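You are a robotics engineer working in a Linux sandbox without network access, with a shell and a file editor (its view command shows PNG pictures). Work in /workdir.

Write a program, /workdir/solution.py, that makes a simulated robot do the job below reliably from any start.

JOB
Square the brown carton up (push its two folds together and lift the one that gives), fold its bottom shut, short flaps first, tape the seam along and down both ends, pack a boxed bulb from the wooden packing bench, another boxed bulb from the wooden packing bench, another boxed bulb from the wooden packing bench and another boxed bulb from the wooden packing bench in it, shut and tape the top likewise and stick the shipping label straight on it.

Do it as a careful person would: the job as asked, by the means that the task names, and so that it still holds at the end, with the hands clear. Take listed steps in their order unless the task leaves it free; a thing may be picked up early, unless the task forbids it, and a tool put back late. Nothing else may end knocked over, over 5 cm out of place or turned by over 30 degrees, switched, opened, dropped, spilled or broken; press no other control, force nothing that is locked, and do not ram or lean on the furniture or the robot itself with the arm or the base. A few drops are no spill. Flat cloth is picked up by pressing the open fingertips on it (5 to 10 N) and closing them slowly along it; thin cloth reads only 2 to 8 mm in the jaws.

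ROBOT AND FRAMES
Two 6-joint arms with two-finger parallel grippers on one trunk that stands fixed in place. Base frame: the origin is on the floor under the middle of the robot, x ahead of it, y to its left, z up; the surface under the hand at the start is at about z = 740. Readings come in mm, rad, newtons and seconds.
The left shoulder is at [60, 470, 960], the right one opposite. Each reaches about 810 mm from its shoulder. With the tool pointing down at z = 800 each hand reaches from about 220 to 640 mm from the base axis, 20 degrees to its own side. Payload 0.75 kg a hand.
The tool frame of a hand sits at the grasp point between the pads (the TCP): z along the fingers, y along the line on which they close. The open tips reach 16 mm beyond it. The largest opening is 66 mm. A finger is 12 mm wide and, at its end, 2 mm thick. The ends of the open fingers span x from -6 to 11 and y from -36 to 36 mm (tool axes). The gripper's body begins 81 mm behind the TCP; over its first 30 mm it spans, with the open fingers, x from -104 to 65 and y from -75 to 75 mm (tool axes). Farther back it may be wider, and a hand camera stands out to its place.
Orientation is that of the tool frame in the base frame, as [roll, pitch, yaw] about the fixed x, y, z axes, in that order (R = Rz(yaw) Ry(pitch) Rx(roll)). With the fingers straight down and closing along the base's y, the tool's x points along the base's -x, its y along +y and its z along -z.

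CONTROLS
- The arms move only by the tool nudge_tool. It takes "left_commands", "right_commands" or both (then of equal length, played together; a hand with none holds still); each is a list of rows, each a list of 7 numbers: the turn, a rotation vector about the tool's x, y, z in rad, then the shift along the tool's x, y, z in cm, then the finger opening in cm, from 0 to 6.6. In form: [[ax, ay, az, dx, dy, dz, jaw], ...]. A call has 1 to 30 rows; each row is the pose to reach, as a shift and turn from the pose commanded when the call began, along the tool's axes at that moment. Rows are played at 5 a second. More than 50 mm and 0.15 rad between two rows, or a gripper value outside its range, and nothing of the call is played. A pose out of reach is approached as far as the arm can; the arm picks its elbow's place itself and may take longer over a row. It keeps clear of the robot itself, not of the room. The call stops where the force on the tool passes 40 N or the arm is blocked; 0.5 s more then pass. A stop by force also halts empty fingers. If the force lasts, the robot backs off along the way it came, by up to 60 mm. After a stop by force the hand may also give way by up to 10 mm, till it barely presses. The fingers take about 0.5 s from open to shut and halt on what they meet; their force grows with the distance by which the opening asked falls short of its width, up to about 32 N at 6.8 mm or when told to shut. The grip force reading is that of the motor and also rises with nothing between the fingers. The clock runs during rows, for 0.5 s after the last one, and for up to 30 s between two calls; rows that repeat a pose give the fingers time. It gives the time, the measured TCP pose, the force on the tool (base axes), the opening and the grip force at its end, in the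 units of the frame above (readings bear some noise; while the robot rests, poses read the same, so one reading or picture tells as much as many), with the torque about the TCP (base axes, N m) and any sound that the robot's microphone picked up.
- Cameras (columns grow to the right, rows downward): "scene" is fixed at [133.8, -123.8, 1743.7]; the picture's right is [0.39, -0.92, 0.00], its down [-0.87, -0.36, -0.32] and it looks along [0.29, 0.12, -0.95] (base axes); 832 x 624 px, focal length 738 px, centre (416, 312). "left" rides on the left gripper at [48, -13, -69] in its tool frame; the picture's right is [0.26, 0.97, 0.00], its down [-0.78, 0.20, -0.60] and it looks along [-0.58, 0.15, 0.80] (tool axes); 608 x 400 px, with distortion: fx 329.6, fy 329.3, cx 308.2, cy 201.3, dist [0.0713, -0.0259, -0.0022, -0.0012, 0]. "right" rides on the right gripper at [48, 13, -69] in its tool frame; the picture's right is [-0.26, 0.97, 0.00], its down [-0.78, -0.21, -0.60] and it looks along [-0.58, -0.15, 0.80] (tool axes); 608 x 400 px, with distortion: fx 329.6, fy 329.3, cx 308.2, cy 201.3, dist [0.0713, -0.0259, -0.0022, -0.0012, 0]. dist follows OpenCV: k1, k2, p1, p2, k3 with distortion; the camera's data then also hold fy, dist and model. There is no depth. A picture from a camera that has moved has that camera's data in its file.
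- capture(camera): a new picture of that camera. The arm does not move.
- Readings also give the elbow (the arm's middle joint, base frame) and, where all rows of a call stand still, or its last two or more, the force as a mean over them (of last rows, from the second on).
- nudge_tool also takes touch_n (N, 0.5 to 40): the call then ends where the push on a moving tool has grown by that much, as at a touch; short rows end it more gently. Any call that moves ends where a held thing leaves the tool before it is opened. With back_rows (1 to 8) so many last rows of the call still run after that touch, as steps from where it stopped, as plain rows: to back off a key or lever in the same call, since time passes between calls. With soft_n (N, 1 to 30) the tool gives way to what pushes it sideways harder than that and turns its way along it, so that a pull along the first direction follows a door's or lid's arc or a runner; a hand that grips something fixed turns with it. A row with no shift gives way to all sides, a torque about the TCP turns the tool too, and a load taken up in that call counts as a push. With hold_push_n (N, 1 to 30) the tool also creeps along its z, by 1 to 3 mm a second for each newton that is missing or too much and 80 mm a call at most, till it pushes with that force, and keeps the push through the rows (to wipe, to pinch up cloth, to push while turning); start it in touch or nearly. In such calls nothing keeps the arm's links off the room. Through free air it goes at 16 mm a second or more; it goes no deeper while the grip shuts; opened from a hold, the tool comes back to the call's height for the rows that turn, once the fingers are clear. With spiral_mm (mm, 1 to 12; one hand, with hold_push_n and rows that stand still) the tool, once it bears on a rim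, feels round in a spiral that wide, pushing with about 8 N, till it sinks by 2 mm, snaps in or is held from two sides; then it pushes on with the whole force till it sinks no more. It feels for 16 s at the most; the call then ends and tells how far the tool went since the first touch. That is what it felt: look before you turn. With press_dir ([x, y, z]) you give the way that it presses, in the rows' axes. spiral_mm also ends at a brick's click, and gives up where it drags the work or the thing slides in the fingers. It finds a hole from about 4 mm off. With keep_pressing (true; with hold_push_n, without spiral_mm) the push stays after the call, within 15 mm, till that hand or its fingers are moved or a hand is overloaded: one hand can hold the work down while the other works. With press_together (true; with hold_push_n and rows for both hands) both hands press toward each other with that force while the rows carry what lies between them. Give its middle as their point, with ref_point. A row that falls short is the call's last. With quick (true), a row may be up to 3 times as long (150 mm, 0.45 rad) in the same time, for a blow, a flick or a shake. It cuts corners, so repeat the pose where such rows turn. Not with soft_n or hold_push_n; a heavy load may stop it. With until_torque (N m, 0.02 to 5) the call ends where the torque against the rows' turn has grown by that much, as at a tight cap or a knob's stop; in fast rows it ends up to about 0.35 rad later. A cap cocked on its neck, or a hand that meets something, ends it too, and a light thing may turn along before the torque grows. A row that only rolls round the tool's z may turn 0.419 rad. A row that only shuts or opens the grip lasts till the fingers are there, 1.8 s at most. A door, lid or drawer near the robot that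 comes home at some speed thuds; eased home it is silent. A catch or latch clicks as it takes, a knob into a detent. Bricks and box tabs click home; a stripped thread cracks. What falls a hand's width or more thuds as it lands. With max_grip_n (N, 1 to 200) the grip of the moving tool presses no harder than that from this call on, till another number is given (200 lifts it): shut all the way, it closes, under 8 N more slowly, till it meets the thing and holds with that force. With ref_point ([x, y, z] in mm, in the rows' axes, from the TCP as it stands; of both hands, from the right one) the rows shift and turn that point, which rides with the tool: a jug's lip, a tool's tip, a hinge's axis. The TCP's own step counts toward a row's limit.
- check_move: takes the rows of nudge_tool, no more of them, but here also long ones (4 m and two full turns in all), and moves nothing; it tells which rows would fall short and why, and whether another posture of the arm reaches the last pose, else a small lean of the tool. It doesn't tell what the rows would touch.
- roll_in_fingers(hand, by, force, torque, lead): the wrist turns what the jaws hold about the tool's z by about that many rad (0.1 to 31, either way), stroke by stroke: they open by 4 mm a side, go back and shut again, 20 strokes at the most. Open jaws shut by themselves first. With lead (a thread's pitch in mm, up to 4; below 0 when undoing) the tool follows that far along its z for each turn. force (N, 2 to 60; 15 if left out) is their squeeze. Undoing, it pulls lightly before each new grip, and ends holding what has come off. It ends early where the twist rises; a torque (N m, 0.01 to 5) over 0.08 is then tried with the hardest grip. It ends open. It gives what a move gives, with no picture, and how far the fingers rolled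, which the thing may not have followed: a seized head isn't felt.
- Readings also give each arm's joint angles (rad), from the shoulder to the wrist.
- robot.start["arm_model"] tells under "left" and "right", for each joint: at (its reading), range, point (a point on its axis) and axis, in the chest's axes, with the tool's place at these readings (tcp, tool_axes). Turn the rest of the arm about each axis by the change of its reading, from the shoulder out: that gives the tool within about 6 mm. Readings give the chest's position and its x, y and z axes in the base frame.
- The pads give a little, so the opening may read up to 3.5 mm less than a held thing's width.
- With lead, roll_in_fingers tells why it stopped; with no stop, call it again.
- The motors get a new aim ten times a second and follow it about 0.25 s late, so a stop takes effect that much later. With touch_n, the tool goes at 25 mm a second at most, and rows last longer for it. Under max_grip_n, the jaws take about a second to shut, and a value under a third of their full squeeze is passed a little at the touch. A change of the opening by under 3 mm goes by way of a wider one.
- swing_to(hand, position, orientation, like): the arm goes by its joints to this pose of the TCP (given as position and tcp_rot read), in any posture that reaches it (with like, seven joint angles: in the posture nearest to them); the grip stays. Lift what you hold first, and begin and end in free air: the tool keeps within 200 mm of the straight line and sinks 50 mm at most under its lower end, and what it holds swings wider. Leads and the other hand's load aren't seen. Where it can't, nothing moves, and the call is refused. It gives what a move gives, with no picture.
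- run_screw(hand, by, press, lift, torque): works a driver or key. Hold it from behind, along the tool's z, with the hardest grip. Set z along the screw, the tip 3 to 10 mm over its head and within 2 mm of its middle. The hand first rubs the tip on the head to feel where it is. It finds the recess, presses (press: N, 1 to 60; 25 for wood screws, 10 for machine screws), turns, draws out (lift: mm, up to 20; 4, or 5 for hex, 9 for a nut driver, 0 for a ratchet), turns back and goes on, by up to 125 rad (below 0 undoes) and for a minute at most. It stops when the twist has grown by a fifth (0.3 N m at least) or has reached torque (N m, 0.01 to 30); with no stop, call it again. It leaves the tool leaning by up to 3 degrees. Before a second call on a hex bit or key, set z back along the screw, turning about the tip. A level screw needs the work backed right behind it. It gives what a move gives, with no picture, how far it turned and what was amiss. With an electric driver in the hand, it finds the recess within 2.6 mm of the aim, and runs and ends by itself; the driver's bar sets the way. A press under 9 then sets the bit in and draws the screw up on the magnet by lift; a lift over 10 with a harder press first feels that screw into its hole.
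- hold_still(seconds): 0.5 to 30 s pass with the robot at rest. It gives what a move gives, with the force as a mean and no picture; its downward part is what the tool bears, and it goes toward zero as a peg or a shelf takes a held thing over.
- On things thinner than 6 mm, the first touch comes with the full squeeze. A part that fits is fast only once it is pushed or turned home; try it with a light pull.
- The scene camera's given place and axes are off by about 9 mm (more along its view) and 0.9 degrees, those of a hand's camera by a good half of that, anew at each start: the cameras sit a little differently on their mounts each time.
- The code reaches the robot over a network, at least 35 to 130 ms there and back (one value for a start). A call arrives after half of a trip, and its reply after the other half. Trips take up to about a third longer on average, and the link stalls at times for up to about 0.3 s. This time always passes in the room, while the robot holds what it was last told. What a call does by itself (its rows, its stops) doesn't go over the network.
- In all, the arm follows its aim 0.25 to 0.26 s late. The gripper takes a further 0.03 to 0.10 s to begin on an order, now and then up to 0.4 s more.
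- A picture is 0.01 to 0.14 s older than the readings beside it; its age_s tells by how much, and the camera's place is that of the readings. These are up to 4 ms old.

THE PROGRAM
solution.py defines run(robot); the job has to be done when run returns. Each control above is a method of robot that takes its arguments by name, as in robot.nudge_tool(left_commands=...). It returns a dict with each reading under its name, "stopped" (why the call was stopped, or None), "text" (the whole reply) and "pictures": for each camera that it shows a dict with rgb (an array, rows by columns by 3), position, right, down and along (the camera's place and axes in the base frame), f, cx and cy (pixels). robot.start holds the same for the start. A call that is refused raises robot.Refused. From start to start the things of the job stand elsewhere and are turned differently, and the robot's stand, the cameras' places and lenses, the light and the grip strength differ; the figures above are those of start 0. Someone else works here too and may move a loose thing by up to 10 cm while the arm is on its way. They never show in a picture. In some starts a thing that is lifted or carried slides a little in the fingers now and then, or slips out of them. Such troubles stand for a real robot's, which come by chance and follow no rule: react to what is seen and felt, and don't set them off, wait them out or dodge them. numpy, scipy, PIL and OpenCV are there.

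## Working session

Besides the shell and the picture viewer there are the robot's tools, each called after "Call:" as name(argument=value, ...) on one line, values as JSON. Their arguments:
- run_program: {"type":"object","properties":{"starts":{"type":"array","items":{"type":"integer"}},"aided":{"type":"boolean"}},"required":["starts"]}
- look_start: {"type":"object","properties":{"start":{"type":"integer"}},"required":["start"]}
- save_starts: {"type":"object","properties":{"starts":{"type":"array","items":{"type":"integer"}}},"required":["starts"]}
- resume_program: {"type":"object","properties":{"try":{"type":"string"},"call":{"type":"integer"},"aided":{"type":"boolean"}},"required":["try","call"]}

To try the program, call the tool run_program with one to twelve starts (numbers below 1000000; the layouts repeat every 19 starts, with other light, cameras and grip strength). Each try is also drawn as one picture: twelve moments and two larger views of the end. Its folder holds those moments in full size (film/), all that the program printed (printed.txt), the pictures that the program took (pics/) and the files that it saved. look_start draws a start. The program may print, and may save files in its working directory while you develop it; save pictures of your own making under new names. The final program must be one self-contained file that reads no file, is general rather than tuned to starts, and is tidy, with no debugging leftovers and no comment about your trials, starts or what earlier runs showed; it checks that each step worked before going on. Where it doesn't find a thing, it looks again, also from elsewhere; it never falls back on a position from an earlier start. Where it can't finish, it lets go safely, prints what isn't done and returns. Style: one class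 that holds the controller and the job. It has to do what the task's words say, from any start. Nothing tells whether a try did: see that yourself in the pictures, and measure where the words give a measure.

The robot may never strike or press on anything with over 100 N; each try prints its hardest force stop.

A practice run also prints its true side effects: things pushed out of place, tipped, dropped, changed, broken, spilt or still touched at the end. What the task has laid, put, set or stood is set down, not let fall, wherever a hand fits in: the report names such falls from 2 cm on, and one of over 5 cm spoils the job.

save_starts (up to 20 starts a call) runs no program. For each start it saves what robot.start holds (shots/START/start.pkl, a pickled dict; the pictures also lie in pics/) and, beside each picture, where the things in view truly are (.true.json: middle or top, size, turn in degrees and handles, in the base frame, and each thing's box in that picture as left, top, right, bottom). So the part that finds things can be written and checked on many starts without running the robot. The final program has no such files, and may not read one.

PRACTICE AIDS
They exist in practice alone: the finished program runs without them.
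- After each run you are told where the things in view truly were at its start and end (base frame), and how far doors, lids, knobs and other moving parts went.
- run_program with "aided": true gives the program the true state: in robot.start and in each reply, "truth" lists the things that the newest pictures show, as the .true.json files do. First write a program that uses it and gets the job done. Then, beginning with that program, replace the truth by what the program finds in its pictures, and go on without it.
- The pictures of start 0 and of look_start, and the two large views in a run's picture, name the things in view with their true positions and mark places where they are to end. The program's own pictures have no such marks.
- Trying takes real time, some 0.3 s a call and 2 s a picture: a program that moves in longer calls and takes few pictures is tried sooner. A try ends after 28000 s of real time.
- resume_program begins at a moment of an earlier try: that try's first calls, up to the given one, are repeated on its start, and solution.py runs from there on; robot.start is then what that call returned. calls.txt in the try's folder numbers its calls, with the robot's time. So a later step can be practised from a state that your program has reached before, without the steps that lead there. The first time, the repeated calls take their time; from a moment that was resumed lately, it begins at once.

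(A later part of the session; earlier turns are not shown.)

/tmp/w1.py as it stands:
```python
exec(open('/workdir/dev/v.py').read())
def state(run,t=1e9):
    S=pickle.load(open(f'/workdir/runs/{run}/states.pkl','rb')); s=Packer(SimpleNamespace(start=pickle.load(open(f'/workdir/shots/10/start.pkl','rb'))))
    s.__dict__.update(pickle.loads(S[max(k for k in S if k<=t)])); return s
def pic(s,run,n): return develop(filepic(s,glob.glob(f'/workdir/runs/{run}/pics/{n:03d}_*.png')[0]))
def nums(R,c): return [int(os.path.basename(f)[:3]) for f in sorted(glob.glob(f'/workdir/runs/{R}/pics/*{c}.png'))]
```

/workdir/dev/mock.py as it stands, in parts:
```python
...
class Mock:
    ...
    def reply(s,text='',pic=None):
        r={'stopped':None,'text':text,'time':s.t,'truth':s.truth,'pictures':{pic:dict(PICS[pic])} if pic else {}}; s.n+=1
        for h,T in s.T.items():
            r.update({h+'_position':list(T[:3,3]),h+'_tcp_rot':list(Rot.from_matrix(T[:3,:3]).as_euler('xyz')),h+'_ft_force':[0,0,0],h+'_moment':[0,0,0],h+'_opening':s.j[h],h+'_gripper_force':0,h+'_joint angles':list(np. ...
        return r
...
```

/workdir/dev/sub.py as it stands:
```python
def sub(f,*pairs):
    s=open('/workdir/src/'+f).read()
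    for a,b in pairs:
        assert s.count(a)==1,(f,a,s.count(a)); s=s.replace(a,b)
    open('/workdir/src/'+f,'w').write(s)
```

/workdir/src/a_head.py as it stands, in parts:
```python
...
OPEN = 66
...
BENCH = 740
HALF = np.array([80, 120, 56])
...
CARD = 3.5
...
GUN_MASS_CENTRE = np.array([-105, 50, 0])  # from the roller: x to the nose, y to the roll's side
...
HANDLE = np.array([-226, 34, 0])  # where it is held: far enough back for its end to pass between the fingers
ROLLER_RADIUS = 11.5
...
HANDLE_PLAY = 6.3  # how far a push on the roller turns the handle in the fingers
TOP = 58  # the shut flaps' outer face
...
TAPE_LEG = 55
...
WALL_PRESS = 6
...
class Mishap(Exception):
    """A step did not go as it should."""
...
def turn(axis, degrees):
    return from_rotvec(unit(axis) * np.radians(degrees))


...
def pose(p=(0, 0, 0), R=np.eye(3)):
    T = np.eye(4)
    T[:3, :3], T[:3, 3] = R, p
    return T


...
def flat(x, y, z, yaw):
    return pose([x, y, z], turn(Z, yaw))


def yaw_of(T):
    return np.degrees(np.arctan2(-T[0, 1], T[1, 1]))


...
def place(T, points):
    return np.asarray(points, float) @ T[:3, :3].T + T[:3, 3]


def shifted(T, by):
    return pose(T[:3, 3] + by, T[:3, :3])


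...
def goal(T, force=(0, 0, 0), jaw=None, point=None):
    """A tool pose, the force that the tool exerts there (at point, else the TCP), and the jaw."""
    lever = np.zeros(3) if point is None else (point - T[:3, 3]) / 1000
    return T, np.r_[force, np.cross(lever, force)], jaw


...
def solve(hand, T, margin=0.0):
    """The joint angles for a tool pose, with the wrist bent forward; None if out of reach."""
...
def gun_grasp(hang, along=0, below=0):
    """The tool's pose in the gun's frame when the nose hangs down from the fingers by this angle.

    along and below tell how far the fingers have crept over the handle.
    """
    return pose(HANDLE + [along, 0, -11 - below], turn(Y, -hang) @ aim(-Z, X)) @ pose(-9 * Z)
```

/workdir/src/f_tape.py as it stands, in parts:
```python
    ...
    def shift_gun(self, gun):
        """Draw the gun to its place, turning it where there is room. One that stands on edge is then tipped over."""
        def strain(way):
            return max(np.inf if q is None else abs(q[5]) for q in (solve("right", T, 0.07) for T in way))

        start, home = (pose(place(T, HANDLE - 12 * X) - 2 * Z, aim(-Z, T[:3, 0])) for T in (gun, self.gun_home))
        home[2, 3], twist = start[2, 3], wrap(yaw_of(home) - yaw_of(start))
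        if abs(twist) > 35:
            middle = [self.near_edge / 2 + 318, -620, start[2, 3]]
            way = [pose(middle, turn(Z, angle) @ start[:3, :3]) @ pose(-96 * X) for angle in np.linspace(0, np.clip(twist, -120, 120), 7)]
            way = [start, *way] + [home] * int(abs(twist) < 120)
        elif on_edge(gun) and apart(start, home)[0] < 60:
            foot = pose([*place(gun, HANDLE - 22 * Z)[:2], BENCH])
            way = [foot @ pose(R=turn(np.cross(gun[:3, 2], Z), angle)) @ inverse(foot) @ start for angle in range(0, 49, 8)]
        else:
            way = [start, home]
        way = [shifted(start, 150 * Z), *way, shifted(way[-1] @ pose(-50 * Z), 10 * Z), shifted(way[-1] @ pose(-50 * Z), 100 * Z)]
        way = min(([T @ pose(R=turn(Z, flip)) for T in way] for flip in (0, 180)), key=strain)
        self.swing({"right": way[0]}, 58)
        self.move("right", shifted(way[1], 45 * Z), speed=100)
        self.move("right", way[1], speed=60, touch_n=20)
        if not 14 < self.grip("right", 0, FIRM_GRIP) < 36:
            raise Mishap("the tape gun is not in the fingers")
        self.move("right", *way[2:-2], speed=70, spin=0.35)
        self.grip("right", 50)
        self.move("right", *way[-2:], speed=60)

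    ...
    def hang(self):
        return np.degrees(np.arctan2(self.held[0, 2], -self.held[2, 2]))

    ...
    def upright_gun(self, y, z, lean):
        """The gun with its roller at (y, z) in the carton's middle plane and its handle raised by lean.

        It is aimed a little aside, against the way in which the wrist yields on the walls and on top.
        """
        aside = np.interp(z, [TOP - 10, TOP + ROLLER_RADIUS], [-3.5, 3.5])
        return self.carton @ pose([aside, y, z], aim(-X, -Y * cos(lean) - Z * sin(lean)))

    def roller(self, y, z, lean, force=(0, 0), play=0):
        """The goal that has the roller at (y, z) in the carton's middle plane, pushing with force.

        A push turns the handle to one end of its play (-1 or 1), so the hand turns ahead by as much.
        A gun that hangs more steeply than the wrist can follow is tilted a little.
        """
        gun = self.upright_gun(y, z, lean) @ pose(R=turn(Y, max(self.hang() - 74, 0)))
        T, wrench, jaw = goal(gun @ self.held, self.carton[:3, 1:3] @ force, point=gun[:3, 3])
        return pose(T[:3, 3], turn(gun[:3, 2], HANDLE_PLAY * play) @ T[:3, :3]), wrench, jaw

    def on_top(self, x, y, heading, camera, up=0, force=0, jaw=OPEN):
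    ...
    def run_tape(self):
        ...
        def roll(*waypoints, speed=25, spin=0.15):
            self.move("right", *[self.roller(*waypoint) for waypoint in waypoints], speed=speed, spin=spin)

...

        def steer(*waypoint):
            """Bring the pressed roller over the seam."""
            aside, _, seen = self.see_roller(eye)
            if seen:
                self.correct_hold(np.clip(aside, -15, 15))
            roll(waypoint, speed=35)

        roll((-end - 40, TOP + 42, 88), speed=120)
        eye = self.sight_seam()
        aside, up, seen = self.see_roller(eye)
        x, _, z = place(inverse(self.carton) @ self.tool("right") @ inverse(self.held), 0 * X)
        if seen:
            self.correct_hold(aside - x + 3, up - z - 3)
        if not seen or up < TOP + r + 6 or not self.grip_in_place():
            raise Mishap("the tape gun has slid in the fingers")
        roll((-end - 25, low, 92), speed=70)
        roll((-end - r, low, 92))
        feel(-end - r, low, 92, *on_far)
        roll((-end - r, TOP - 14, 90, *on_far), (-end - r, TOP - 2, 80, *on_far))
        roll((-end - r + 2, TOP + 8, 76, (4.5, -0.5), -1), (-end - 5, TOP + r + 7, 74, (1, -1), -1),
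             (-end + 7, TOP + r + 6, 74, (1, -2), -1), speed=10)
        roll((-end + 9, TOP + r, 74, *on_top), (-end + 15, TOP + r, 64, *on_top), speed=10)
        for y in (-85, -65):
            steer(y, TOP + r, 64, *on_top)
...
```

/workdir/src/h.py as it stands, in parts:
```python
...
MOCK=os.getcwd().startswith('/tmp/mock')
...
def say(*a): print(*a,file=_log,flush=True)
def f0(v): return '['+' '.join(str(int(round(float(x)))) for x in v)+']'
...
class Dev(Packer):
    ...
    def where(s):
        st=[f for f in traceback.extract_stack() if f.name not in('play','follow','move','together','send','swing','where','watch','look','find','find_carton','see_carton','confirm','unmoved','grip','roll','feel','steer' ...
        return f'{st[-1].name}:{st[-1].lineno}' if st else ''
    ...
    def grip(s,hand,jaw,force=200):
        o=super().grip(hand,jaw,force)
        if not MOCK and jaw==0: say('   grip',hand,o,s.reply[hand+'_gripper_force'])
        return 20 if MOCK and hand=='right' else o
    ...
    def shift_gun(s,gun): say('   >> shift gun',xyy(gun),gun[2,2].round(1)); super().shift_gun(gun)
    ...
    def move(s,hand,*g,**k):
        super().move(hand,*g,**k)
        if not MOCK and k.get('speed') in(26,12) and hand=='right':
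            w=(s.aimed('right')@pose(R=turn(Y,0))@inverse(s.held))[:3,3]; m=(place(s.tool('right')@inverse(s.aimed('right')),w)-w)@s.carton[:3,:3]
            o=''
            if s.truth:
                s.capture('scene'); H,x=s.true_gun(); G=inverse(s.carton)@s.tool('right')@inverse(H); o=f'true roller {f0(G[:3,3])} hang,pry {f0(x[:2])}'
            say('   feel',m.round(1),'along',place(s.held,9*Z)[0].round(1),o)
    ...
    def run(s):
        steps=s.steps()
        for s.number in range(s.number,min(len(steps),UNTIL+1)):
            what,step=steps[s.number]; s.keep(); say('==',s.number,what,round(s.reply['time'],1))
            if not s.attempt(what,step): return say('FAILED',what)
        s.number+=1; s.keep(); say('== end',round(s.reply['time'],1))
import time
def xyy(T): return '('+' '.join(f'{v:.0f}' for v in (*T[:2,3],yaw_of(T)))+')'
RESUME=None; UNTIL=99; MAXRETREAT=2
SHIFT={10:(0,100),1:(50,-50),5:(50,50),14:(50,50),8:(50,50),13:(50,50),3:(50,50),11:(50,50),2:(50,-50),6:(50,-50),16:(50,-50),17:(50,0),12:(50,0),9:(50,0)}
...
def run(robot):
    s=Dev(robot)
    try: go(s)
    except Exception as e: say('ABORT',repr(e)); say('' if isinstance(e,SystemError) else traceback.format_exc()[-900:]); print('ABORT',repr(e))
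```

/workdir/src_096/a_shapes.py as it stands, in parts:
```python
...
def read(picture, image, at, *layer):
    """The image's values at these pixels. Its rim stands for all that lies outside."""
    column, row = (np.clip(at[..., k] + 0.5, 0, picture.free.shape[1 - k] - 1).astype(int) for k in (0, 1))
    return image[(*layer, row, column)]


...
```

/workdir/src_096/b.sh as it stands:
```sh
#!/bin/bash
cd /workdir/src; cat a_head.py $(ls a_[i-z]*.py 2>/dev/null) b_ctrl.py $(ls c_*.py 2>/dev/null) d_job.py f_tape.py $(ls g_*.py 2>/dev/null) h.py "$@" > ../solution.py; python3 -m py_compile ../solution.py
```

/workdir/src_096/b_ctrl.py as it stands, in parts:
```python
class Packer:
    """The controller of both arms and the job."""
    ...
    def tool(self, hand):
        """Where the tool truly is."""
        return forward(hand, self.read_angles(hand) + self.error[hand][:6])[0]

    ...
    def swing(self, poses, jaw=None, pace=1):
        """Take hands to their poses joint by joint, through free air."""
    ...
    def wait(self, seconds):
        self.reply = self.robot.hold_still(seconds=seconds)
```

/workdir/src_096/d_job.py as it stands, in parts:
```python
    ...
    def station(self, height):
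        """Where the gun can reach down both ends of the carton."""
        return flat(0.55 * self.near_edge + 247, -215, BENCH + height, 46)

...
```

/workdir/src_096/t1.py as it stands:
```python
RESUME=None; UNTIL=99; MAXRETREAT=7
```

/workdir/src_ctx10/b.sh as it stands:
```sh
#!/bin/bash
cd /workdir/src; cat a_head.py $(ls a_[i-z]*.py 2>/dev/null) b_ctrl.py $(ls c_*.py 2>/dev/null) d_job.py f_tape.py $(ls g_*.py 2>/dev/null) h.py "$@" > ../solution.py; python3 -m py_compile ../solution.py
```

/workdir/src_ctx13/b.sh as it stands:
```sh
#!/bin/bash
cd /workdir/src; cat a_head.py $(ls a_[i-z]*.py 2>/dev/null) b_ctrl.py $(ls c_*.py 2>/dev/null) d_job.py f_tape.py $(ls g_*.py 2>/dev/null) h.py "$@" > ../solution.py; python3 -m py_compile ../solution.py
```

```bash
cd /workdir; cat > /tmp/v.py <<'E'
exec(open('/tmp/w1.py').read())
s=state('096_start53',500); end=HALF[1]+CARD/2; r=ROLLER_RADIUS
def reach(T): return np.linalg.norm(place(T,-199.7*Z)-[60,-470,960])
for name,wp in (('old look',(-end-40,TOP+16,88)),('a',(-end-40,TOP+42,80)),('b',(-end-30,TOP+40,78)),('c',(-end-25,TOP+36,76)),('wall',(-end-r,TOP-14,90)),('corner',(-end-5,TOP+r+7,74)),('top',(-end+15,TOP+r,64)),('near',(end,TOP+r,64)),('low',(end+r,TOP-55,40)),('off',(end+r+10,TOP+r+12,76))):
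    o=[]
    for ne in (205,255):
        s.near_edge=ne; R=[];Q=[]
        for h,al,dx,dy,yw in product((61,68,74,78),(-15,0),(-10,10),(-10,10),(-4,4)):
            s.carton=shifted(s.station(136),[dx,dy,0])@pose(R=turn(Z,yw)); s.held=gun_grasp(h,al); T=s.roller(*wp)[0]; R.append(reach(T)); q=solve('right',T); Q.append(q if q is not None else [np.nan]*6)
        o.append(f'{ne}: reach {np.median(R):.0f} max {max(R):.0f} fail {np.isnan(Q).any(1).mean():.2f} q4 {np.nanmax(np.array(Q)[:,4]):.2f}')
    print(name,*o)
s.carton=s.station(136)
for y in (-165,155): print(reach(s.upright_gun(y, TOP + 72, 72) @ gun_grasp(60)))
E
python3 /tmp/v.py
```

```text
old look 205: reach 577 max 614 fail 0.03 q4 2.05 255: reach 596 max 633 fail 0.28 q4 2.06
a 205: reach 577 max 610 fail 0.02 q4 2.05 255: reach 593 max 627 fail 0.20 q4 2.05
b 205: reach 568 max 600 fail 0.00 q4 1.94 255: reach 584 max 616 fail 0.08 q4 2.00
c 205: reach 558 max 590 fail 0.00 q4 1.85 255: reach 574 max 606 fail 0.02 q4 1.91
wall 205: reach 546 max 583 fail 0.00 q4 1.82 255: reach 565 max 603 fail 0.00 q4 1.96
corner 205: reach 536 max 567 fail 0.00 q4 1.72 255: reach 551 max 583 fail 0.00 q4 1.76
top 205: reach 508 max 541 fail 0.00 q4 1.67 255: reach 521 max 554 fail 0.00 q4 1.66
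near 205: reach 561 max 605 fail 0.00 q4 2.16 255: reach 565 max 610 fail 0.03 q4 2.07
low 205: reach 559 max 612 fail 0.05 q4 2.17 255: reach 555 max 611 fail 0.03 q4 2.15
off 205: reach 563 max 603 fail 0.00 q4 2.11 255: reach 568 max 610 fail 0.02 q4 2.14
562.5023777202648
579.3659302667456
```

```bash
cd /workdir; cat > /tmp/v.py <<'E'
exec(open('/tmp/w1.py').read())
s=state('096_start53',500); end=HALF[1]+CARD/2; r=ROLLER_RADIUS; low=TOP-TAPE_LEG
def reach(T): return np.linalg.norm(place(T,-199.7*Z)-[60,-470,960])
WP=[(-end-25,TOP+36,76),(-end-25,low,92),(-end-r,TOP-14,90,(6,0),-1),(end,TOP+r,64,(0,-9),-1),(end+r+4,TOP+1,63,(0,0),-1),(end+r+17,TOP-12,63,(0,0),-1),(end+r+6,TOP-9,56,(0,0),.3),(end+r,TOP-21,52,(-6,0),1),(end+r,TOP-32,43,(-6,0),1),(end+r,low,40,(-6,0),1),(end+r,low,60,(-4.5,0),1),(end+r+10,TOP+r+12,76)]
rng=np.random.default_rng(0)
for H in (136,56):
  for ne in (205,255):
    s.near_edge=ne
    for h in (62,68,73,78):
        o=[]
        for al in (0,-14):
            F=[]
            for i in range(40):
                s.carton=shifted(s.station(H),[*rng.normal(0,6,2),0])@pose(R=turn(Z,rng.normal(0,2))); s.held=gun_grasp(h,al)
                F.append([solve('right',s.roller(*wp)[0],.03) is None for wp in WP])
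            o.append(' '.join(f'{v*100:3.0f}' if v else '  .' for v in np.mean(F,0)))
        print(H,ne,h,' | '.join(o))
E
python3 /tmp/v.py
```

```text
136 205 62   .   .   .   .   .   .   .   .   .   .   .   . |   .   .   .   .   .   .   .   .   .   .   .   .
136 205 68   .   .   .   .   .   .   .   .   .   .   .   . |   .   .   .   .   .   .   .   .   .   .   .   .
136 205 73   .   .   .   .   .   .   .   .   .   .   .   . |   .   .   .   .   .   .   .   .  10   .   .   .
136 205 78   .   .   .   .   .   .   .   .   .   .   .   . |   .   .   .   .   .   .   .   .  10   2   .   .
136 255 62   .   .   .   .   .   .   .   .   .   .   .   . |   .   .   .   .   .   .   .   .   .   .   .   .
136 255 68   .   .   .   .   .   .   .   .   .   .   .   . |   .   .   .   .   .   .   .   .   .   .   .   .
136 255 73   .   .   .   .   .   .   .   .   .   .   .   . |   .   .   .   .   .   .   .   .  10   2   .   .
136 255 78   .   .   .   .   .   .   .   .   2   .   .   . |   .   .   .   .   .   .   .   .   5   2   .   .
56 205 62   .   .   .   .   .   .   .   .   .   .   .   . |   .   .   .   .   .   .   .   .   .   .   .   .
56 205 68   .   .   .   .   .   .   .   .   .   .   .   . |   .   .   .   .   .   .   .   .   .   .   .   .
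56 205 73   .   .   .   .   .   .   .   .   .   .   .   . |   .   .   .   .   .   .   .   .   .   .   .   .
56 205 78   .   .   .   .   .   .   .   .   .   .   .   . |   .   .   .   .   .   .   .   .   .   .   .   .
56 255 62   .   .   .   .   .   .   .   .   .   .   .   . |   .   .   .   .   .   .   .   .   .   .   .   .
56 255 68   .   .   .   .   .   .   .   .   .   .   .   . |   .   .   .   .   .   .   .   .   .   .   .   .
56 255 73   .   .   .   .   .   .   .   .   .   .   .   . |   .   .   .   .   .   .   .   .   .   .   .   .
56 255 78   .   .   .   .   .   .   .   .   .   .   .   . |   .   .   .   .   .   .   .   .   .   .   .   .
```

```bash
cd /workdir/src; python3 - <<'E'
exec(open('/workdir/dev/sub.py').read())
sub('f_tape.py',("roll((-end - 40, TOP + 42, 88), speed=120)","roll((-end - 25, TOP + 36, 76), speed=120)"),
("        roll((-end - 25, low, 92), speed=70)","        roll((-end - 25, low, 92), speed=70, spin=0.25)"),
("""        A gun that hangs more steeply than the wrist can follow is tilted a little.
        \"\"\"
        gun = self.upright_gun(y, z, lean) @ pose(R=turn(Y, max(self.hang() - 74, 0)))
        T, wrench, jaw = goal(gun @ self.held, self.carton[:3, 1:3] @ force, point=gun[:3, 3])
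        return pose(T[:3, 3], turn(gun[:3, 2], HANDLE_PLAY * play) @ T[:3, :3]), wrench, jaw
""","""        The gun is tilted or leant a little where the arm could not follow otherwise.
        \"\"\"
        for more in (0, 3, -3, 6, -6):
            gun = self.upright_gun(y, z, lean + more) @ pose(R=turn(Y, max(self.hang() - 74, 0)))
            T, wrench, jaw = goal(gun @ self.held, self.carton[:3, 1:3] @ force, point=gun[:3, 3])
            T[:3, :3] = turn(gun[:3, 2], HANDLE_PLAY * play) @ T[:3, :3]
            if solve("right", T, 0.03) is not None:
                break
        return T, wrench, jaw
"""))
s=open('h.py').read()
s=s.replace("import time\n","import time\nif MOCK: WALL_PRESS=1\n")
open('h.py','w').write(s)
E
cat > t2.py <<'E'
RESUME=None; UNTIL=11; MAXRETREAT=14
def go(s):
    rng=np.random.default_rng(int(abs(s.reply['left_position'][0]*1000+s.reply['right_position'][1]*77)))
    plan=list(rng.permutation(['lift','shown','beside','arc']))[:3]+[rng.choice(['back','down','down','withdrawn'])]
    say('plan',plan); move,swing=Dev.move,Dev.swing
    def drop(s):
        say('   >> FORCED DROP',plan.pop(0),f0(s.tool('right')[:3,3]))
        try: Packer.grip(s,'right',OPEN)
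        except Mishap: pass
        s.wait(1); raise Mishap('forced drop')
    def mv(s,hand,*g,**k):
        fn=sys._getframe(1).f_code.co_name; p=plan[0] if plan and hand=='right' and not MOCK else None
        if p=='arc' and fn=='take_gun' and len(g)>4: move(s,hand,*g[:int(rng.integers(4,7))],**k); drop(s)
        if p=='down' and fn=='put_gun_back' and len(g)>4: move(s,hand,*g[:int(rng.integers(1,3))],**k); drop(s)
        move(s,hand,*g,**k)
        if p=='lift' and fn=='take_gun' and len(g)==2 or p=='withdrawn' and fn=='withdraw_gun': drop(s)
    def sw(s,poses,*a,**k):
        swing(s,poses,*a,**k); fn=sys._getframe(1).f_code.co_name; p=plan[0] if plan and 'right' in poses and not MOCK else None
        if (p,fn) in(('shown','settle_gun'),('beside','fetch_gun')) or p=='back' and fn=='put_gun_back': drop(s)
    Dev.move,Dev.swing=mv,sw
    s.run()
E
sed -i "s/'play','follow','move','together'/'play','follow','move','mv','sw','together'/" h.py
./b.sh t1.py; for c in "10 62 424,-548,5" "1 76 424,-548,5" "5 70 484,-548,-5" "7 76 490,-548,-3" "13 62 500,-560,-14" "0 76 400,-520,10"; do set -- $c; echo "K=$1 H=$2 G=$3"; K=$1 H=$2 G=$3 python3 ../dev/mock.py 10 2>&1 | grep -v "^==\|hover\|tape shows\|locate\|gun low 15" | grep -i "gun\|tape\|UNREACH\|RETREAT\|MOCK\|FAIL" | sort -u | cut -c1-170 | head -14; done; ./b.sh t2.py;  python3 ../dev/mock.py 10 | tail -3
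```

```text
K=10 H=62 G=424,-548,5
  ! put_gun_back:1580 right joints [-0.23 -0.02  1.49 -0.    1.29  2.97] [0.03 0.27 1.86 0.   1.38 2.99]
  ! put_gun_back:1580 right joints [-0.23 -0.02  1.49 -0.    1.3   2.97] [ 0.03  0.27  1.86 -0.    1.39  2.99]
  ! put_gun_back:1581 gun low 1
  ! put_gun_back:1582 gun low 1
  ! run_tape:1546 left plat 8
mock done 420 calls 1122 s
K=1 H=76 G=424,-548,5
  ! put_gun_back:1581 gun low 1
  ! put_gun_back:1582 gun low 1
mock done 422 calls 1129 s
K=5 H=70 G=484,-548,-5
  ! put_gun_back:1581 gun low 1
  ! put_gun_back:1582 gun low 1
mock done 426 calls 1130 s
K=7 H=76 G=490,-548,-3
  ! put_gun_back:1581 gun low 1
  ! put_gun_back:1582 gun low 1
  ! run_tape:1546 left plat 8
mock done 427 calls 1126 s
K=13 H=62 G=500,-560,-14
  ! put_gun_back:1581 gun low 1
  ! put_gun_back:1582 gun low 1
mock done 420 calls 1091 s
K=0 H=76 G=400,-520,10
  ! put_gun_back:1581 gun low 1
  ! put_gun_back:1582 gun low 1
  ! run_tape:1546 left plat 8
mock done 425 calls 1118 s
== 11 put the tape gun back 483.0
== end 487.8
mock done 177 calls 488 s
```

```bash
cd /workdir; cat > /tmp/v.py <<'E'
exec(open('/tmp/w1.py').read())
s=state('096_start53',500); rng=np.random.default_rng(0)
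rests = ((29, np.eye(3)), (150, turn(X, 90) @ turn(Z, 158)), (29, turn(X, 180)), (12, turn(X, 90) @ turn(Z, -129)))
W=[]
s.swing=lambda p,*a,**k: W.append(p['right']); s.move=lambda h,*g,**k: W.extend(g); s.grip=lambda *a:20
for ne,home in ((205,flat(570,-580,769,5)),(255,flat(684,-570,769,-14))):
  s.near_edge=ne; s.gun_home=home
  for h,R in rests:
    bad=[];n=0
    for i in range(300):
        G=pose([0,0,BENCH+h],turn(Z,rng.uniform(-180,180))@R); c=np.array([rng.uniform(ne+70,ne+380),rng.uniform(-720,-380)]); G[:2,3]=c-place(G,GUN_MASS_CENTRE)[:2]
        if i%3==0: G=pose([0,0,BENCH+h],turn(Z,yaw_of(home)+rng.uniform(-20,20))@R); G[:2,3]=place(home,HANDLE)[:2]-place(G,HANDLE)[:2]+rng.uniform(-30,30,2)
        W.clear(); s.shift_gun(G); Q=[solve('right',T) for T in W]; n+=1
        if any(q is None for q in Q): bad.append((*place(G,HANDLE)[:2].round().astype(int).tolist(),round(np.degrees(np.arctan2(G[1,0],G[0,0]))),[i for i,q in enumerate(Q) if q is None][0],len(Q)))
        elif np.abs(np.diff(np.array(Q)[:,5])).max()>2: bad.append('jump')
    print(ne,h,len(bad),bad[:7])
E
python3 /tmp/v.py
```

```text
205 29 23 [(645, -752, 157, 0, 12), (691, -754, 154, 0, 12), (671, -476, 131, 0, 12), (615, -739, 109, 0, 13), (640, -634, -156, 0, 12), (683, -481, 165, 0, 12), (551, -794, 88, 0, 13)]
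205 150 17 [(687, -408, -157, 0, 12), (630, -615, -151, 0, 12), (584, -825, 91, 0, 13), (690, -414, -178, 0, 12), (640, -582, 137, 0, 12), (692, -550, 168, 0, 12), (654, -562, 142, 0, 12)]
205 29 14 [(685, -698, -169, 0, 12), (526, -819, 105, 0, 13), (671, -617, -170, 0, 12), (619, -652, -173, 0, 12), (652, -441, -172, 0, 12), (570, -791, 122, 0, 13), (626, -578, -163, 0, 12)]
205 12 27 [(611, -584, -167, 0, 12), (350, -539, 16, 10, 11), (513, -735, 118, 0, 13), (618, -676, -155, 0, 12), (630, -668, 148, 0, 12), (545, -673, 156, 0, 12), (597, -680, 173, 0, 12)]
255 29 26 [(698, -783, 121, 0, 12), (632, -565, -167, 0, 12), (712, -341, -148, 0, 12), (675, -479, 134, 0, 12), (568, -809, 73, 0, 13), (656, -391, -149, 0, 12), (668, -329, -115, 0, 13)]
255 150 25 [(592, -788, 132, 0, 12), (669, -320, -128, 0, 13), (696, -485, -125, 0, 13), (689, -677, 140, 0, 12), (711, -614, 140, 0, 12), (706, -688, -173, 0, 12), (690, -711, 149, 0, 12)]
255 29 32 [(596, -752, 97, 0, 13), (690, -612, 164, 0, 12), (626, -280, -91, 0, 13), (657, -614, 129, 0, 12), (631, -335, -142, 0, 12), (585, -723, 146, 0, 12), (613, -645, -169, 0, 12)]
255 12 53 [(620, -447, 130, 0, 12), (577, -346, -65, 0, 13), (579, -575, 56, 0, 13), (577, -616, -118, 0, 13), (634, -593, -144, 0, 12), (696, -409, -170, 0, 12), (589, -445, -149, 0, 12)]
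```

```bash
cd /workdir/src; python3 - <<'E'
exec(open('/workdir/dev/sub.py').read())
sub('f_tape.py',("""        way = [shifted(start, 150 * Z), *way, shifted(way[-1] @ pose(-50 * Z), 10 * Z), shifted(way[-1] @ pose(-50 * Z), 100 * Z)]
""","""        way = [shifted(start, 105 * Z), *way, *[shifted(way[-1] @ pose(-50 * Z), up * Z) for up in (10, 75)]]
"""))
E
cd ..; python3 /tmp/v.py | cut -c1-200; cd src; ./b.sh t2.py; rm -rf ../src_099; cp -r ../src ../src_099
```

```text
205 29 21 [(645, -752, 157, 0, 12), (691, -754, 154, 0, 12), (671, -476, 131, 0, 12), (615, -739, 109, 0, 13), (640, -634, -156, 0, 12), (683, -481, 165, 0, 12), (642, -708, 149, 0, 12)]
205 150 15 [(687, -408, -157, 0, 12), (630, -615, -151, 0, 12), (584, -825, 91, 0, 13), (690, -414, -178, 0, 12), (640, -582, 137, 0, 12), (692, -550, 168, 0, 12), (654, -562, 142, 0, 12)]
205 29 10 [(685, -698, -169, 0, 12), (671, -617, -170, 0, 12), (619, -652, -173, 0, 12), (652, -441, -172, 0, 12), (570, -791, 122, 0, 13), (663, -417, 174, 0, 12), (670, -684, 180, 0, 12)]
205 12 18 [(611, -584, -167, 0, 12), (618, -676, -155, 0, 12), (630, -668, 148, 0, 12), (597, -680, 173, 0, 12), (604, -686, -175, 0, 12), (606, -463, 165, 0, 12), (614, -668, 154, 0, 12)]
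255 29 20 [(698, -783, 121, 0, 12), (712, -341, -148, 0, 12), (675, -479, 134, 0, 12), (568, -809, 73, 0, 13), (656, -391, -149, 0, 12), (668, -329, -115, 0, 13), (566, -798, 115, 0, 12)]
255 150 22 [(592, -788, 132, 0, 12), (669, -320, -128, 0, 13), (696, -485, -125, 0, 13), (689, -677, 140, 0, 12), (711, -614, 140, 0, 12), (706, -688, -173, 0, 12), (690, -711, 149, 0, 12)]
255 29 26 [(596, -752, 97, 0, 13), (690, -612, 164, 0, 12), (626, -280, -91, 0, 13), (657, -614, 129, 0, 12), (631, -335, -142, 0, 12), (696, -788, 137, 0, 12), (742, -527, -146, 0, 12)]
255 12 39 [(620, -447, 130, 0, 12), (634, -593, -144, 0, 12), (696, -409, -170, 0, 12), (643, -527, 170, 0, 12), (604, -351, -120, 0, 13), (633, -501, 118, 0, 12), (646, -703, 148, 0, 12)]
```

Call:
run_program(starts=[58,59,61,63,67,68,70,71,72,83], aided=true)

```text
start 58: the program ran to its end; ended at 1035 s after 431 calls; force stops 0; side effects: none; picture: runs/099_start58/film.png
truly, at the start (base frame, mm): brown carton middle [443.0, -229.0, 742.0], turned -88.0 degrees; boxed bulb middle [332.0, 89.0, 764.0], turned 18.0 degrees; brown carton inside top [394.0, -230.0, 823.0], turned -88.0 degrees; boxed bulb middle [450.0, 80.0, 764.0], turned -3.0 degrees; boxed bulb middle [504.0, -9.0, 764.0], turned 21.0 degrees; boxed bulb middle [377.0, -29.0, 764.0], turned 5.0 degrees; shipping label middle [641.0, 73.0, 815.0], turned -73.0 degrees; brown carton left bottom flap middle [349.0, -192.0, 748.0], turned to 0.0 degrees (shut 90.0, open 0.0); brown carton left wall middle [442.0, -188.0, 748.0], turned to 2.0 degrees (shut 90.0, open 0.0); brown carton front bottom flap middle [347.0, -232.0, 742.0], turned to 0.0 degrees (shut 90.0, open 0.0); brown carton left top flap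 middle [534.0, -185.0, 748.0], turned to 0.0 degrees (shut 90.0, open 0.0); brown carton front top flap middle [539.0, -225.0, 742.0], turned to 0.0 degrees (shut 90.0, open 0.0); brown carton back bottom flap middle [353.0, -392.0, 751.0], turned to 0.0 degrees (shut 90.0, open 0.0); brown carton back wall middle [449.0, -388.0, 751.0], turned to 178.0 degrees (shut 90.0, open 0.0); carton leaflet middle [692.0, -240.0, 873.0], turned -90.0 degrees; brown carton back top flap middle [545.0, -385.0, 751.0], turned to 0.0 degrees (shut 90.0, open 0.0)
truly, at the end (base frame, mm): brown carton middle [332.0, -273.0, 876.0], turned -44.0 degrees; boxed bulb middle [291.0, 286.0, 764.0], turned 90.0 degrees; boxed bulb middle [361.0, 288.0, 764.0], turned 90.0 degrees; boxed bulb middle [438.0, 286.0, 764.0], turned -90.0 degrees; boxed bulb middle [509.0, 291.0, 764.0], turned 90.0 degrees; shipping label middle [641.0, 73.0, 815.0], turned -73.0 degrees; brown carton front bottom flap middle [353.0, -251.0, 958.0], turned to 50.4 degrees (shut 90.0, open 0.0); brown carton right bottom flap middle [447.0, -272.0, 930.0], turned to 87.2 degrees (shut 90.0, open 0.0); brown carton right wall middle [476.0, -300.0, 876.0], turned to 89.9 degrees (shut 90.0, open 0.0); brown carton front top flap middle [332.0, -273.0, 780.0], turned to 1.1 degrees (shut 90.0, open 0.0); brown carton left bottom flap middle [331.0, -158.0, 930.0], turned to 87.1 degrees (shut 90.0, open 0.0); brown carton back bottom flap middle [424.0, -179.0, 958.0], turned to 50.3 degrees (shut 90.0, open 0.0); brown carton right top flap middle [476.0, -300.0, 784.0], turned to 0.0 degrees (shut 90.0, open 0.0); brown carton left wall middle [302.0, -130.0, 876.0], turned to 89.9 degrees (shut 90.0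, open 0.0); brown carton back wall middle [446.0, -156.0, 876.0], turned to 90.1 degrees (shut 90.0, open 0.0); brown carton left top flap middle [302.0, -130.0, 784.0], turned to 0.0 degrees (shut 90.0, open 0.0)
truly, parts that move: brown carton left bottom flap turns from 90 (shut) to 0 (open) degrees: 0 at the start, 0 to 95.7 on the way, 87.1 at the end; brown carton left wall turns from 90 (shut) to 0 (open) degrees: 2 at the start, 2 to 133.8 on the way, 89.9 at the end; brown carton front bottom flap turns from 90 (shut) to 0 (open) degrees: 0 at the start, 0 to 90.3 on the way, 50.4 at the end; brown carton left top flap turns from 90 (shut) to 0 (open) degrees: 0 at the start, 0 to 0 on the way, 0 at the end; brown carton front top flap turns from 90 (shut) to 0 (open) degrees: 0 at the start, 0 to 2.6 on the way, 1.1 at the end; brown carton back bottom flap turns from 90 (shut) to 0 (open) degrees: 0 at the start, 0 to 90.3 on the way, 50.3 at the end; brown carton back wall turns from 90 (shut) to 0 (open) degrees: 178 at the start, 46.2 to 178 on the way, 90.1 at the end; brown carton back top flap turns from 90 (shut) to 0 (open) degrees: 0 at the start, -1.4 to 1 on the way, -0.5 at the end
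Trying to tape the bottom: forced drop
Trying to tape the bottom: forced drop
Trying to tape the bottom: a pose is out of reach
Trying to tape the bottom: a pose is out of reach
Trying to tape the bottom: a pose is out of reach
Trying to tape the bottom: a pose is out of reach
Trying to tape the bottom: a pose is out of reach

start 59: the program ran to its end; ended at 1332 s after 623 calls; force stops 0; side effects: none; picture: runs/099_start59/film.png
truly, at the start (base frame, mm): brown carton middle [418.0, -231.0, 742.0], turned -100.0 degrees; boxed bulb middle [461.0, 110.0, 764.0], turned 14.0 degrees; brown carton inside top [369.0, -222.0, 823.0], turned -100.0 degrees; boxed bulb middle [470.0, 24.0, 764.0], turned -4.0 degrees; boxed bulb middle [340.0, 5.0, 764.0], turned 12.0 degrees; boxed bulb middle [347.0, 136.0, 764.0], turned 22.0 degrees; shipping label middle [609.0, 80.0, 815.0], turned -104.0 degrees; brown carton left bottom flap middle [334.0, -175.0, 748.0], turned to 0.0 degrees (shut 90.0, open 0.0); brown carton front bottom flap middle [323.0, -214.0, 742.0], turned to 0.0 degrees (shut 90.0, open 0.0); brown carton left wall middle [425.0, -192.0, 748.0], turned to 2.0 degrees (shut 90.0, open 0.0); brown carton back bottom flap middle [294.0, -371.0, 751.0], turned to 0.0 degrees (shut 90.0, open 0.0); brown carton left top flap middle [516.0, -209.0, 748.0], turned to 0.0 degrees (shut 90.0, open 0.0); brown carton front top flap middle [513.0, -249.0, 742.0], turned to 0.0 degrees (shut 90.0, open 0.0); brown carton back wall middle [389.0, -389.0, 751.0], turned to 178.0 degrees (shut 90.0, open 0.0); brown carton back top flap middle [484.0, -406.0, 751.0], turned to 0.0 degrees (shut 90.0, open 0.0); carton leaflet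 middle [692.0, -240.0, 873.0], turned -90.0 degrees
truly, at the end (base frame, mm): brown carton middle [334.0, -261.0, 876.0], turned -44.0 degrees; boxed bulb middle [289.0, 292.0, 764.0], turned 90.0 degrees; brown carton inside top [390.0, -202.0, 926.0], turned -44.0 degrees; boxed bulb middle [362.0, 291.0, 764.0], turned 90.0 degrees; boxed bulb middle [435.0, 289.0, 764.0], turned -90.0 degrees; boxed bulb middle [508.0, 292.0, 764.0], turned 90.0 degrees; shipping label middle [609.0, 80.0, 815.0], turned -104.0 degrees; brown carton front bottom flap middle [362.0, -231.0, 932.0], turned to 90.2 degrees (shut 90.0, open 0.0); brown carton right bottom flap middle [449.0, -258.0, 928.0], turned to 90.0 degrees (shut 90.0, open 0.0); brown carton right wall middle [479.0, -286.0, 876.0], turned to 89.9 degrees (shut 90.0, open 0.0); brown carton left bottom flap middle [331.0, -146.0, 928.0], turned to 90.0 degrees (shut 90.0, open 0.0); brown carton front top flap middle [334.0, -260.0, 780.0], turned to 1.2 degrees (shut 90.0, open 0.0); brown carton left wall middle [302.0, -118.0, 876.0], turned to 89.9 degrees (shut 90.0, open 0.0); brown carton back bottom flap middle [419.0, -172.0, 932.0], turned to 90.3 degrees (shut 90.0, open 0.0); brown carton right top flap middle [478.0, -286.0, 784.0], turned to 0.0 degrees (shut 90.0, open 0.0); brown carton back wall middle [447.0, -142.0, 876.0], turned to 90.1 degrees (shut 90.0, open 0.0)
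truly, parts that move: brown carton left bottom flap turns from 90 (shut) to 0 (open) degrees: 0 at the start, 0 to 95.8 on the way, 90 at the end; brown carton front bottom flap turns from 90 (shut) to 0 (open) degrees: 0 at the start, 0 to 90.3 on the way, 90.2 at the end; brown carton left wall turns from 90 (shut) to 0 (open) degrees: 2 at the start, 2 to 132.2 on the way, 89.9 at the end; brown carton back bottom flap turns from 90 (shut) to 0 (open) degrees: 0 at the start, 0 to 90.3 on the way, 90.3 at the end; brown carton left top flap turns from 90 (shut) to 0 (open) degrees: 0 at the start, 0 to 0 on the way, 0 at the end; brown carton front top flap turns from 90 (shut) to 0 (open) degrees: 0 at the start, 0 to 1.7 on the way, 1.2 at the end; brown carton back wall turns from 90 (shut) to 0 (open) degrees: 178 at the start, 47.8 to 178 on the way, 90.1 at the end; brown carton back top flap turns from 90 (shut) to 0 (open) degrees: 0 at the start, -0.8 to 0.9 on the way, -0.3 at the end
Trying to tape the bottom: forced drop
Trying to tape the bottom: forced drop
Trying to tape the bottom: the arm was stopped
Trying to tape the bottom: it is not where it was
Trying to tape the bottom: forced drop
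Trying to tape the bottom: forced drop

start 61: the program ran to its end; ended at 1001 s after 488 calls; force stops 0; side effects: none; picture: runs/099_start61/film.png
truly, at the start (base frame, mm): brown carton middle [390.0, -140.0, 742.0], turned -90.0 degrees; boxed bulb middle [464.0, 43.0, 764.0], turned -77.0 degrees; brown carton inside top [340.0, -140.0, 823.0], turned -90.0 degrees; boxed bulb middle [435.0, 164.0, 764.0], turned 5.0 degrees; boxed bulb middle [303.0, 70.0, 764.0], turned 3.0 degrees; boxed bulb middle [309.0, 165.0, 764.0], turned -4.0 degrees; shipping label middle [575.0, 115.0, 815.0], turned -90.0 degrees; brown carton left bottom flap middle [298.0, -100.0, 748.0], turned to 0.0 degrees (shut 90.0, open 0.0); brown carton front bottom flap middle [294.0, -140.0, 742.0], turned to 0.0 degrees (shut 90.0, open 0.0); label feeder middle [601.0, 115.0, 777.0], turned -90.0 degrees; brown carton left wall middle [390.0, -100.0, 748.0], turned to 2.0 degrees (shut 90.0, open 0.0); brown carton back bottom flap middle [294.0, -300.0, 751.0], turned to 0.0 degrees (shut 90.0, open 0.0); brown carton back wall middle [390.0, -300.0, 751.0], turned to 178.0 degrees (shut 90.0, open 0.0); brown carton left top flap middle [482.0, -100.0, 748.0], turned to 0.0 degrees (shut 90.0, open 0.0); brown carton front top flap middle [486.0, -140.0, 742.0], turned to 0.0 degrees (shut 90.0, open 0.0); brown carton back top flap middle [486.0, -300.0, 751.0], turned to 0.0 degrees (shut 90.0, open 0.0)
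truly, at the end (base frame, mm): brown carton middle [305.0, -276.0, 876.0], turned -44.0 degrees; boxed bulb middle [281.0, 341.0, 764.0], turned 90.0 degrees; brown carton inside top [362.0, -217.0, 926.0], turned -44.0 degrees; boxed bulb middle [354.0, 342.0, 764.0], turned 90.0 degrees; boxed bulb middle [428.0, 339.0, 764.0], turned 91.0 degrees; boxed bulb middle [502.0, 334.0, 764.0], turned -89.0 degrees; shipping label middle [575.0, 115.0, 815.0], turned -90.0 degrees; brown carton front bottom flap middle [333.0, -247.0, 932.0], turned to 90.2 degrees (shut 90.0, open 0.0); brown carton right bottom flap middle [420.0, -274.0, 928.0], turned to 90.0 degrees (shut 90.0, open 0.0); brown carton right wall middle [449.0, -302.0, 876.0], turned to 89.9 degrees (shut 90.0, open 0.0); brown carton back bottom flap middle [390.0, -188.0, 932.0], turned to 90.3 degrees (shut 90.0, open 0.0); brown carton front top flap middle [305.0, -276.0, 780.0], turned to 0.9 degrees (shut 90.0, open 0.0); brown carton left bottom flap middle [304.0, -161.0, 928.0], turned to 90.0 degrees (shut 90.0, open 0.0); brown carton left wall middle [275.0, -132.0, 876.0], turned to 89.9 degrees (shut 90.0, open 0.0); brown carton right top flap middle [449.0, -303.0, 784.0], turned to -0.0 degrees (shut 90.0, open 0.0); red tape gun middle [425.0, -546.0, 769.0], turned 4.0 degrees
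truly, parts that move: brown carton left bottom flap turns from 90 (shut) to 0 (open) degrees: 0 at the start, 0 to 96.6 on the way, 90 at the end; brown carton front bottom flap turns from 90 (shut) to 0 (open) degrees: 0 at the start, 0 to 90.3 on the way, 90.2 at the end; brown carton left wall turns from 90 (shut) to 0 (open) degrees: 2 at the start, 2 to 132.4 on the way, 89.9 at the end; brown carton back bottom flap turns from 90 (shut) to 0 (open) degrees: 0 at the start, 0 to 90.3 on the way, 90.3 at the end; brown carton back wall turns from 90 (shut) to 0 (open) degrees: 178 at the start, 47.6 to 178 on the way, 90.1 at the end; brown carton left top flap turns from 90 (shut) to 0 (open) degrees: 0 at the start, 0 to 0 on the way, 0 at the end; brown carton front top flap turns from 90 (shut) to 0 (open) degrees: 0 at the start, 0 to 1.5 on the way, 0.9 at the end; brown carton back top flap turns from 90 (shut) to 0 (open) degrees: 0 at the start, -0.8 to 1.1 on the way, -0.3 at the end
Trying to tape the bottom: forced drop
Trying to tape the bottom: forced drop
Trying to tape the bottom: forced drop
Trying to tape the bottom: forced drop

start 63: the program ran to its end; ended at 1092 s after 506 calls; force stops 0; side effects: none; picture: runs/099_start63/film.png
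truly, at the start (base frame, mm): brown carton middle [376.0, -199.0, 742.0], turned -84.0 degrees; boxed bulb middle [496.0, 120.0, 764.0], turned -8.0 degrees; brown carton inside top [326.0, -204.0, 823.0], turned -84.0 degrees; boxed bulb middle [355.0, 15.0, 764.0], turned -24.0 degrees; boxed bulb middle [365.0, 161.0, 764.0], turned -30.0 degrees; boxed bulb middle [493.0, 8.0, 764.0], turned 116.0 degrees; shipping label middle [635.0, 73.0, 815.0], turned -95.0 degrees; brown carton left wall middle [371.0, -159.0, 748.0], turned to 2.0 degrees (shut 90.0, open 0.0); brown carton left bottom flap middle [280.0, -169.0, 748.0], turned to 0.0 degrees (shut 90.0, open 0.0); brown carton front bottom flap middle [280.0, -209.0, 742.0], turned to 0.0 degrees (shut 90.0, open 0.0); brown carton left top flap middle [463.0, -149.0, 748.0], turned to 0.0 degrees (shut 90.0, open 0.0); brown carton front top flap middle [472.0, -189.0, 742.0], turned to 0.0 degrees (shut 90.0, open 0.0); brown carton back wall middle [393.0, -358.0, 751.0], turned to 178.0 degrees (shut 90.0, open 0.0); brown carton back bottom flap middle [297.0, -368.0, 751.0], turned to 0.0 degrees (shut 90.0, open 0.0); brown carton back top flap middle [489.0, -348.0, 751.0], turned to 0.0 degrees (shut 90.0, open 0.0); brown carton right wall middle [397.0, -398.0, 745.0], turned to 2.0 degrees (shut 90.0, open 0.0)
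truly, at the end (base frame, mm): brown carton middle [337.0, -270.0, 876.0], turned -44.0 degrees; boxed bulb middle [292.0, 289.0, 764.0], turned 90.0 degrees; boxed bulb middle [365.0, 288.0, 764.0], turned 90.0 degrees; boxed bulb middle [438.0, 290.0, 764.0], turned 91.0 degrees; boxed bulb middle [510.0, 287.0, 764.0], turned 91.0 degrees; shipping label middle [635.0, 73.0, 815.0], turned -95.0 degrees; brown carton front bottom flap middle [365.0, -241.0, 932.0], turned to 90.2 degrees (shut 90.0, open 0.0); brown carton right bottom flap middle [452.0, -267.0, 928.0], turned to 90.0 degrees (shut 90.0, open 0.0); brown carton right wall middle [481.0, -295.0, 876.0], turned to 89.9 degrees (shut 90.0, open 0.0); brown carton back bottom flap middle [422.0, -181.0, 932.0], turned to 90.3 degrees (shut 90.0, open 0.0); brown carton front top flap middle [337.0, -270.0, 780.0], turned to 0.8 degrees (shut 90.0, open 0.0); brown carton right top flap middle [481.0, -295.0, 784.0], turned to -0.0 degrees (shut 90.0, open 0.0); brown carton back wall middle [450.0, -152.0, 876.0], turned to 90.1 degrees (shut 90.0, open 0.0); brown carton left top flap middle [305.0, -127.0, 784.0], turned to 0.0 degrees (shut 90.0, open 0.0); red tape gun middle [582.0, -590.0, 769.0], turned 21.0 degrees
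truly, parts that move: brown carton left wall turns from 90 (shut) to 0 (open) degrees: 2 at the start, 2 to 132.3 on the way, 89.9 at the end; brown carton left bottom flap turns from 90 (shut) to 0 (open) degrees: 0 at the start, 0 to 96 on the way, 90 at the end; brown carton front bottom flap turns from 90 (shut) to 0 (open) degrees: 0 at the start, 0 to 90.3 on the way, 90.2 at the end; brown carton left top flap turns from 90 (shut) to 0 (open) degrees: 0 at the start, 0 to 0 on the way, 0 at the end; brown carton front top flap turns from 90 (shut) to 0 (open) degrees: 0 at the start, -1.2 to 1.4 on the way, 0.8 at the end; brown carton back wall turns from 90 (shut) to 0 (open) degrees: 178 at the start, 47.7 to 178 on the way, 90.1 at the end; brown carton back bottom flap turns from 90 (shut) to 0 (open) degrees: 0 at the start, 0 to 90.3 on the way, 90.3 at the end; brown carton back top flap turns from 90 (shut) to 0 (open) degrees: 0 at the start, -0.6 to 3.5 on the way, 0.1 at the end
Trying to tape the bottom: forced drop
Trying to tape the bottom: forced drop
Trying to tape the bottom: forced drop
Trying to tape the bottom: the tape gun is not in the fingers
Trying to tape the bottom: forced drop

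start 67: the program ran to its end; ended at 1127 s after 523 calls; force stops 0; side effects: none; picture: runs/099_start67/film.png
truly, at the start (base frame, mm): brown carton middle [390.0, -40.0, 742.0], turned -90.0 degrees; boxed bulb middle [467.0, 173.0, 764.0], turned 148.0 degrees; brown carton inside top [340.0, -40.0, 823.0], turned -90.0 degrees; boxed bulb middle [309.0, 265.0, 764.0], turned -4.0 degrees; boxed bulb middle [435.0, 264.0, 764.0], turned 5.0 degrees; boxed bulb middle [303.0, 170.0, 764.0], turned 3.0 degrees; shipping label middle [575.0, 215.0, 815.0], turned -90.0 degrees; brown carton left bottom flap middle [298.0, 0.0, 748.0], turned to 0.0 degrees (shut 90.0, open 0.0); brown carton front bottom flap middle [294.0, -40.0, 742.0], turned to 0.0 degrees (shut 90.0, open 0.0); brown carton left wall middle [390.0, 0.0, 748.0], turned to 2.0 degrees (shut 90.0, open 0.0); label feeder middle [601.0, 215.0, 777.0], turned -90.0 degrees; brown carton back bottom flap middle [294.0, -200.0, 751.0], turned to 0.0 degrees (shut 90.0, open 0.0); brown carton back wall middle [390.0, -200.0, 751.0], turned to 178.0 degrees (shut 90.0, open 0.0); brown carton left top flap middle [482.0, 0.0, 748.0], turned to 0.0 degrees (shut 90.0, open 0.0); brown carton front top flap middle [486.0, -40.0, 742.0], turned to 0.0 degrees (shut 90.0, open 0.0); brown carton back top flap middle [486.0, -200.0, 751.0], turned to 0.0 degrees (shut 90.0, open 0.0)
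truly, at the end (base frame, mm): brown carton middle [310.0, -271.0, 876.0], turned -44.0 degrees; boxed bulb middle [274.0, 379.0, 764.0], turned 91.0 degrees; brown carton inside top [366.0, -212.0, 926.0], turned -44.0 degrees; boxed bulb middle [348.0, 377.0, 764.0], turned -89.0 degrees; boxed bulb middle [421.0, 380.0, 764.0], turned -89.0 degrees; boxed bulb middle [496.0, 380.0, 764.0], turned 90.0 degrees; shipping label middle [575.0, 215.0, 815.0], turned -90.0 degrees; brown carton front bottom flap middle [338.0, -241.0, 932.0], turned to 90.2 degrees (shut 90.0, open 0.0); brown carton right wall middle [454.0, -296.0, 876.0], turned to 89.9 degrees (shut 90.0, open 0.0); brown carton back bottom flap middle [395.0, -182.0, 932.0], turned to 90.3 degrees (shut 90.0, open 0.0); brown carton front top flap middle [310.0, -270.0, 780.0], turned to 1.2 degrees (shut 90.0, open 0.0); brown carton left bottom flap middle [308.0, -155.0, 928.0], turned to 90.0 degrees (shut 90.0, open 0.0); red tape gun middle [424.0, -449.0, 769.0], turned 4.0 degrees; brown carton left wall middle [279.0, -127.0, 876.0], turned to 89.9 degrees (shut 90.0, open 0.0); brown carton right top flap middle [454.0, -296.0, 784.0], turned to -0.0 degrees (shut 90.0, open 0.0); brown carton back wall middle [423.0, -153.0, 876.0], turned to 90.1 degrees (shut 90.0, open 0.0)
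truly, parts that move: brown carton left bottom flap turns from 90 (shut) to 0 (open) degrees: 0 at the start, 0 to 96.5 on the way, 90 at the end; brown carton front bottom flap turns from 90 (shut) to 0 (open) degrees: 0 at the start, 0 to 90.3 on the way, 90.2 at the end; brown carton left wall turns from 90 (shut) to 0 (open) degrees: 2 at the start, 2 to 132.7 on the way, 89.9 at the end; brown carton back bottom flap turns from 90 (shut) to 0 (open) degrees: 0 at the start, 0 to 90.3 on the way, 90.3 at the end; brown carton back wall turns from 90 (shut) to 0 (open) degrees: 178 at the start, 47.3 to 178 on the way, 90.1 at the end; brown carton left top flap turns from 90 (shut) to 0 (open) degrees: 0 at the start, 0 to 0 on the way, -0 at the end; brown carton front top flap turns from 90 (shut) to 0 (open) degrees: 0 at the start, -0.2 to 8.3 on the way, 1.2 at the end; brown carton back top flap turns from 90 (shut) to 0 (open) degrees: 0 at the start, -2.3 to 2.9 on the way, -0.1 at the end
Trying to tape the bottom: forced drop
Trying to tape the bottom: forced drop
Trying to tape the bottom: forced drop
Trying to tape the bottom: forced drop

start 68: the program ran to its end; ended at 1278 s after 617 calls; force stops 0; side effects: none; picture: runs/099_start68/film.png
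truly, at the start (base frame, mm): brown carton middle [364.0, -122.0, 742.0], turned -74.0 degrees; boxed bulb middle [540.0, 179.0, 764.0], turned -13.0 degrees; brown carton inside top [316.0, -136.0, 823.0], turned -74.0 degrees; boxed bulb middle [335.0, 136.0, 764.0], turned 0.0 degrees; boxed bulb middle [330.0, 241.0, 764.0], turned 13.0 degrees; boxed bulb middle [494.0, 77.0, 764.0], turned 58.0 degrees; shipping label middle [645.0, 216.0, 815.0], turned -98.0 degrees; brown carton left wall middle [353.0, -84.0, 748.0], turned to 2.0 degrees (shut 90.0, open 0.0); brown carton left bottom flap middle [264.0, -110.0, 748.0], turned to 0.0 degrees (shut 90.0, open 0.0); brown carton front bottom flap middle [272.0, -150.0, 742.0], turned to 0.0 degrees (shut 90.0, open 0.0); brown carton left top flap middle [441.0, -58.0, 748.0], turned to 0.0 degrees (shut 90.0, open 0.0); brown carton front top flap middle [456.0, -95.0, 742.0], turned to 0.0 degrees (shut 90.0, open 0.0); brown carton back wall middle [409.0, -276.0, 751.0], turned to 178.0 degrees (shut 90.0, open 0.0); brown carton back bottom flap middle [317.0, -303.0, 751.0], turned to 0.0 degrees (shut 90.0, open 0.0); brown carton back top flap middle [502.0, -248.0, 751.0], turned to 0.0 degrees (shut 90.0, open 0.0); label feeder middle [671.0, 212.0, 777.0], turned -98.0 degrees
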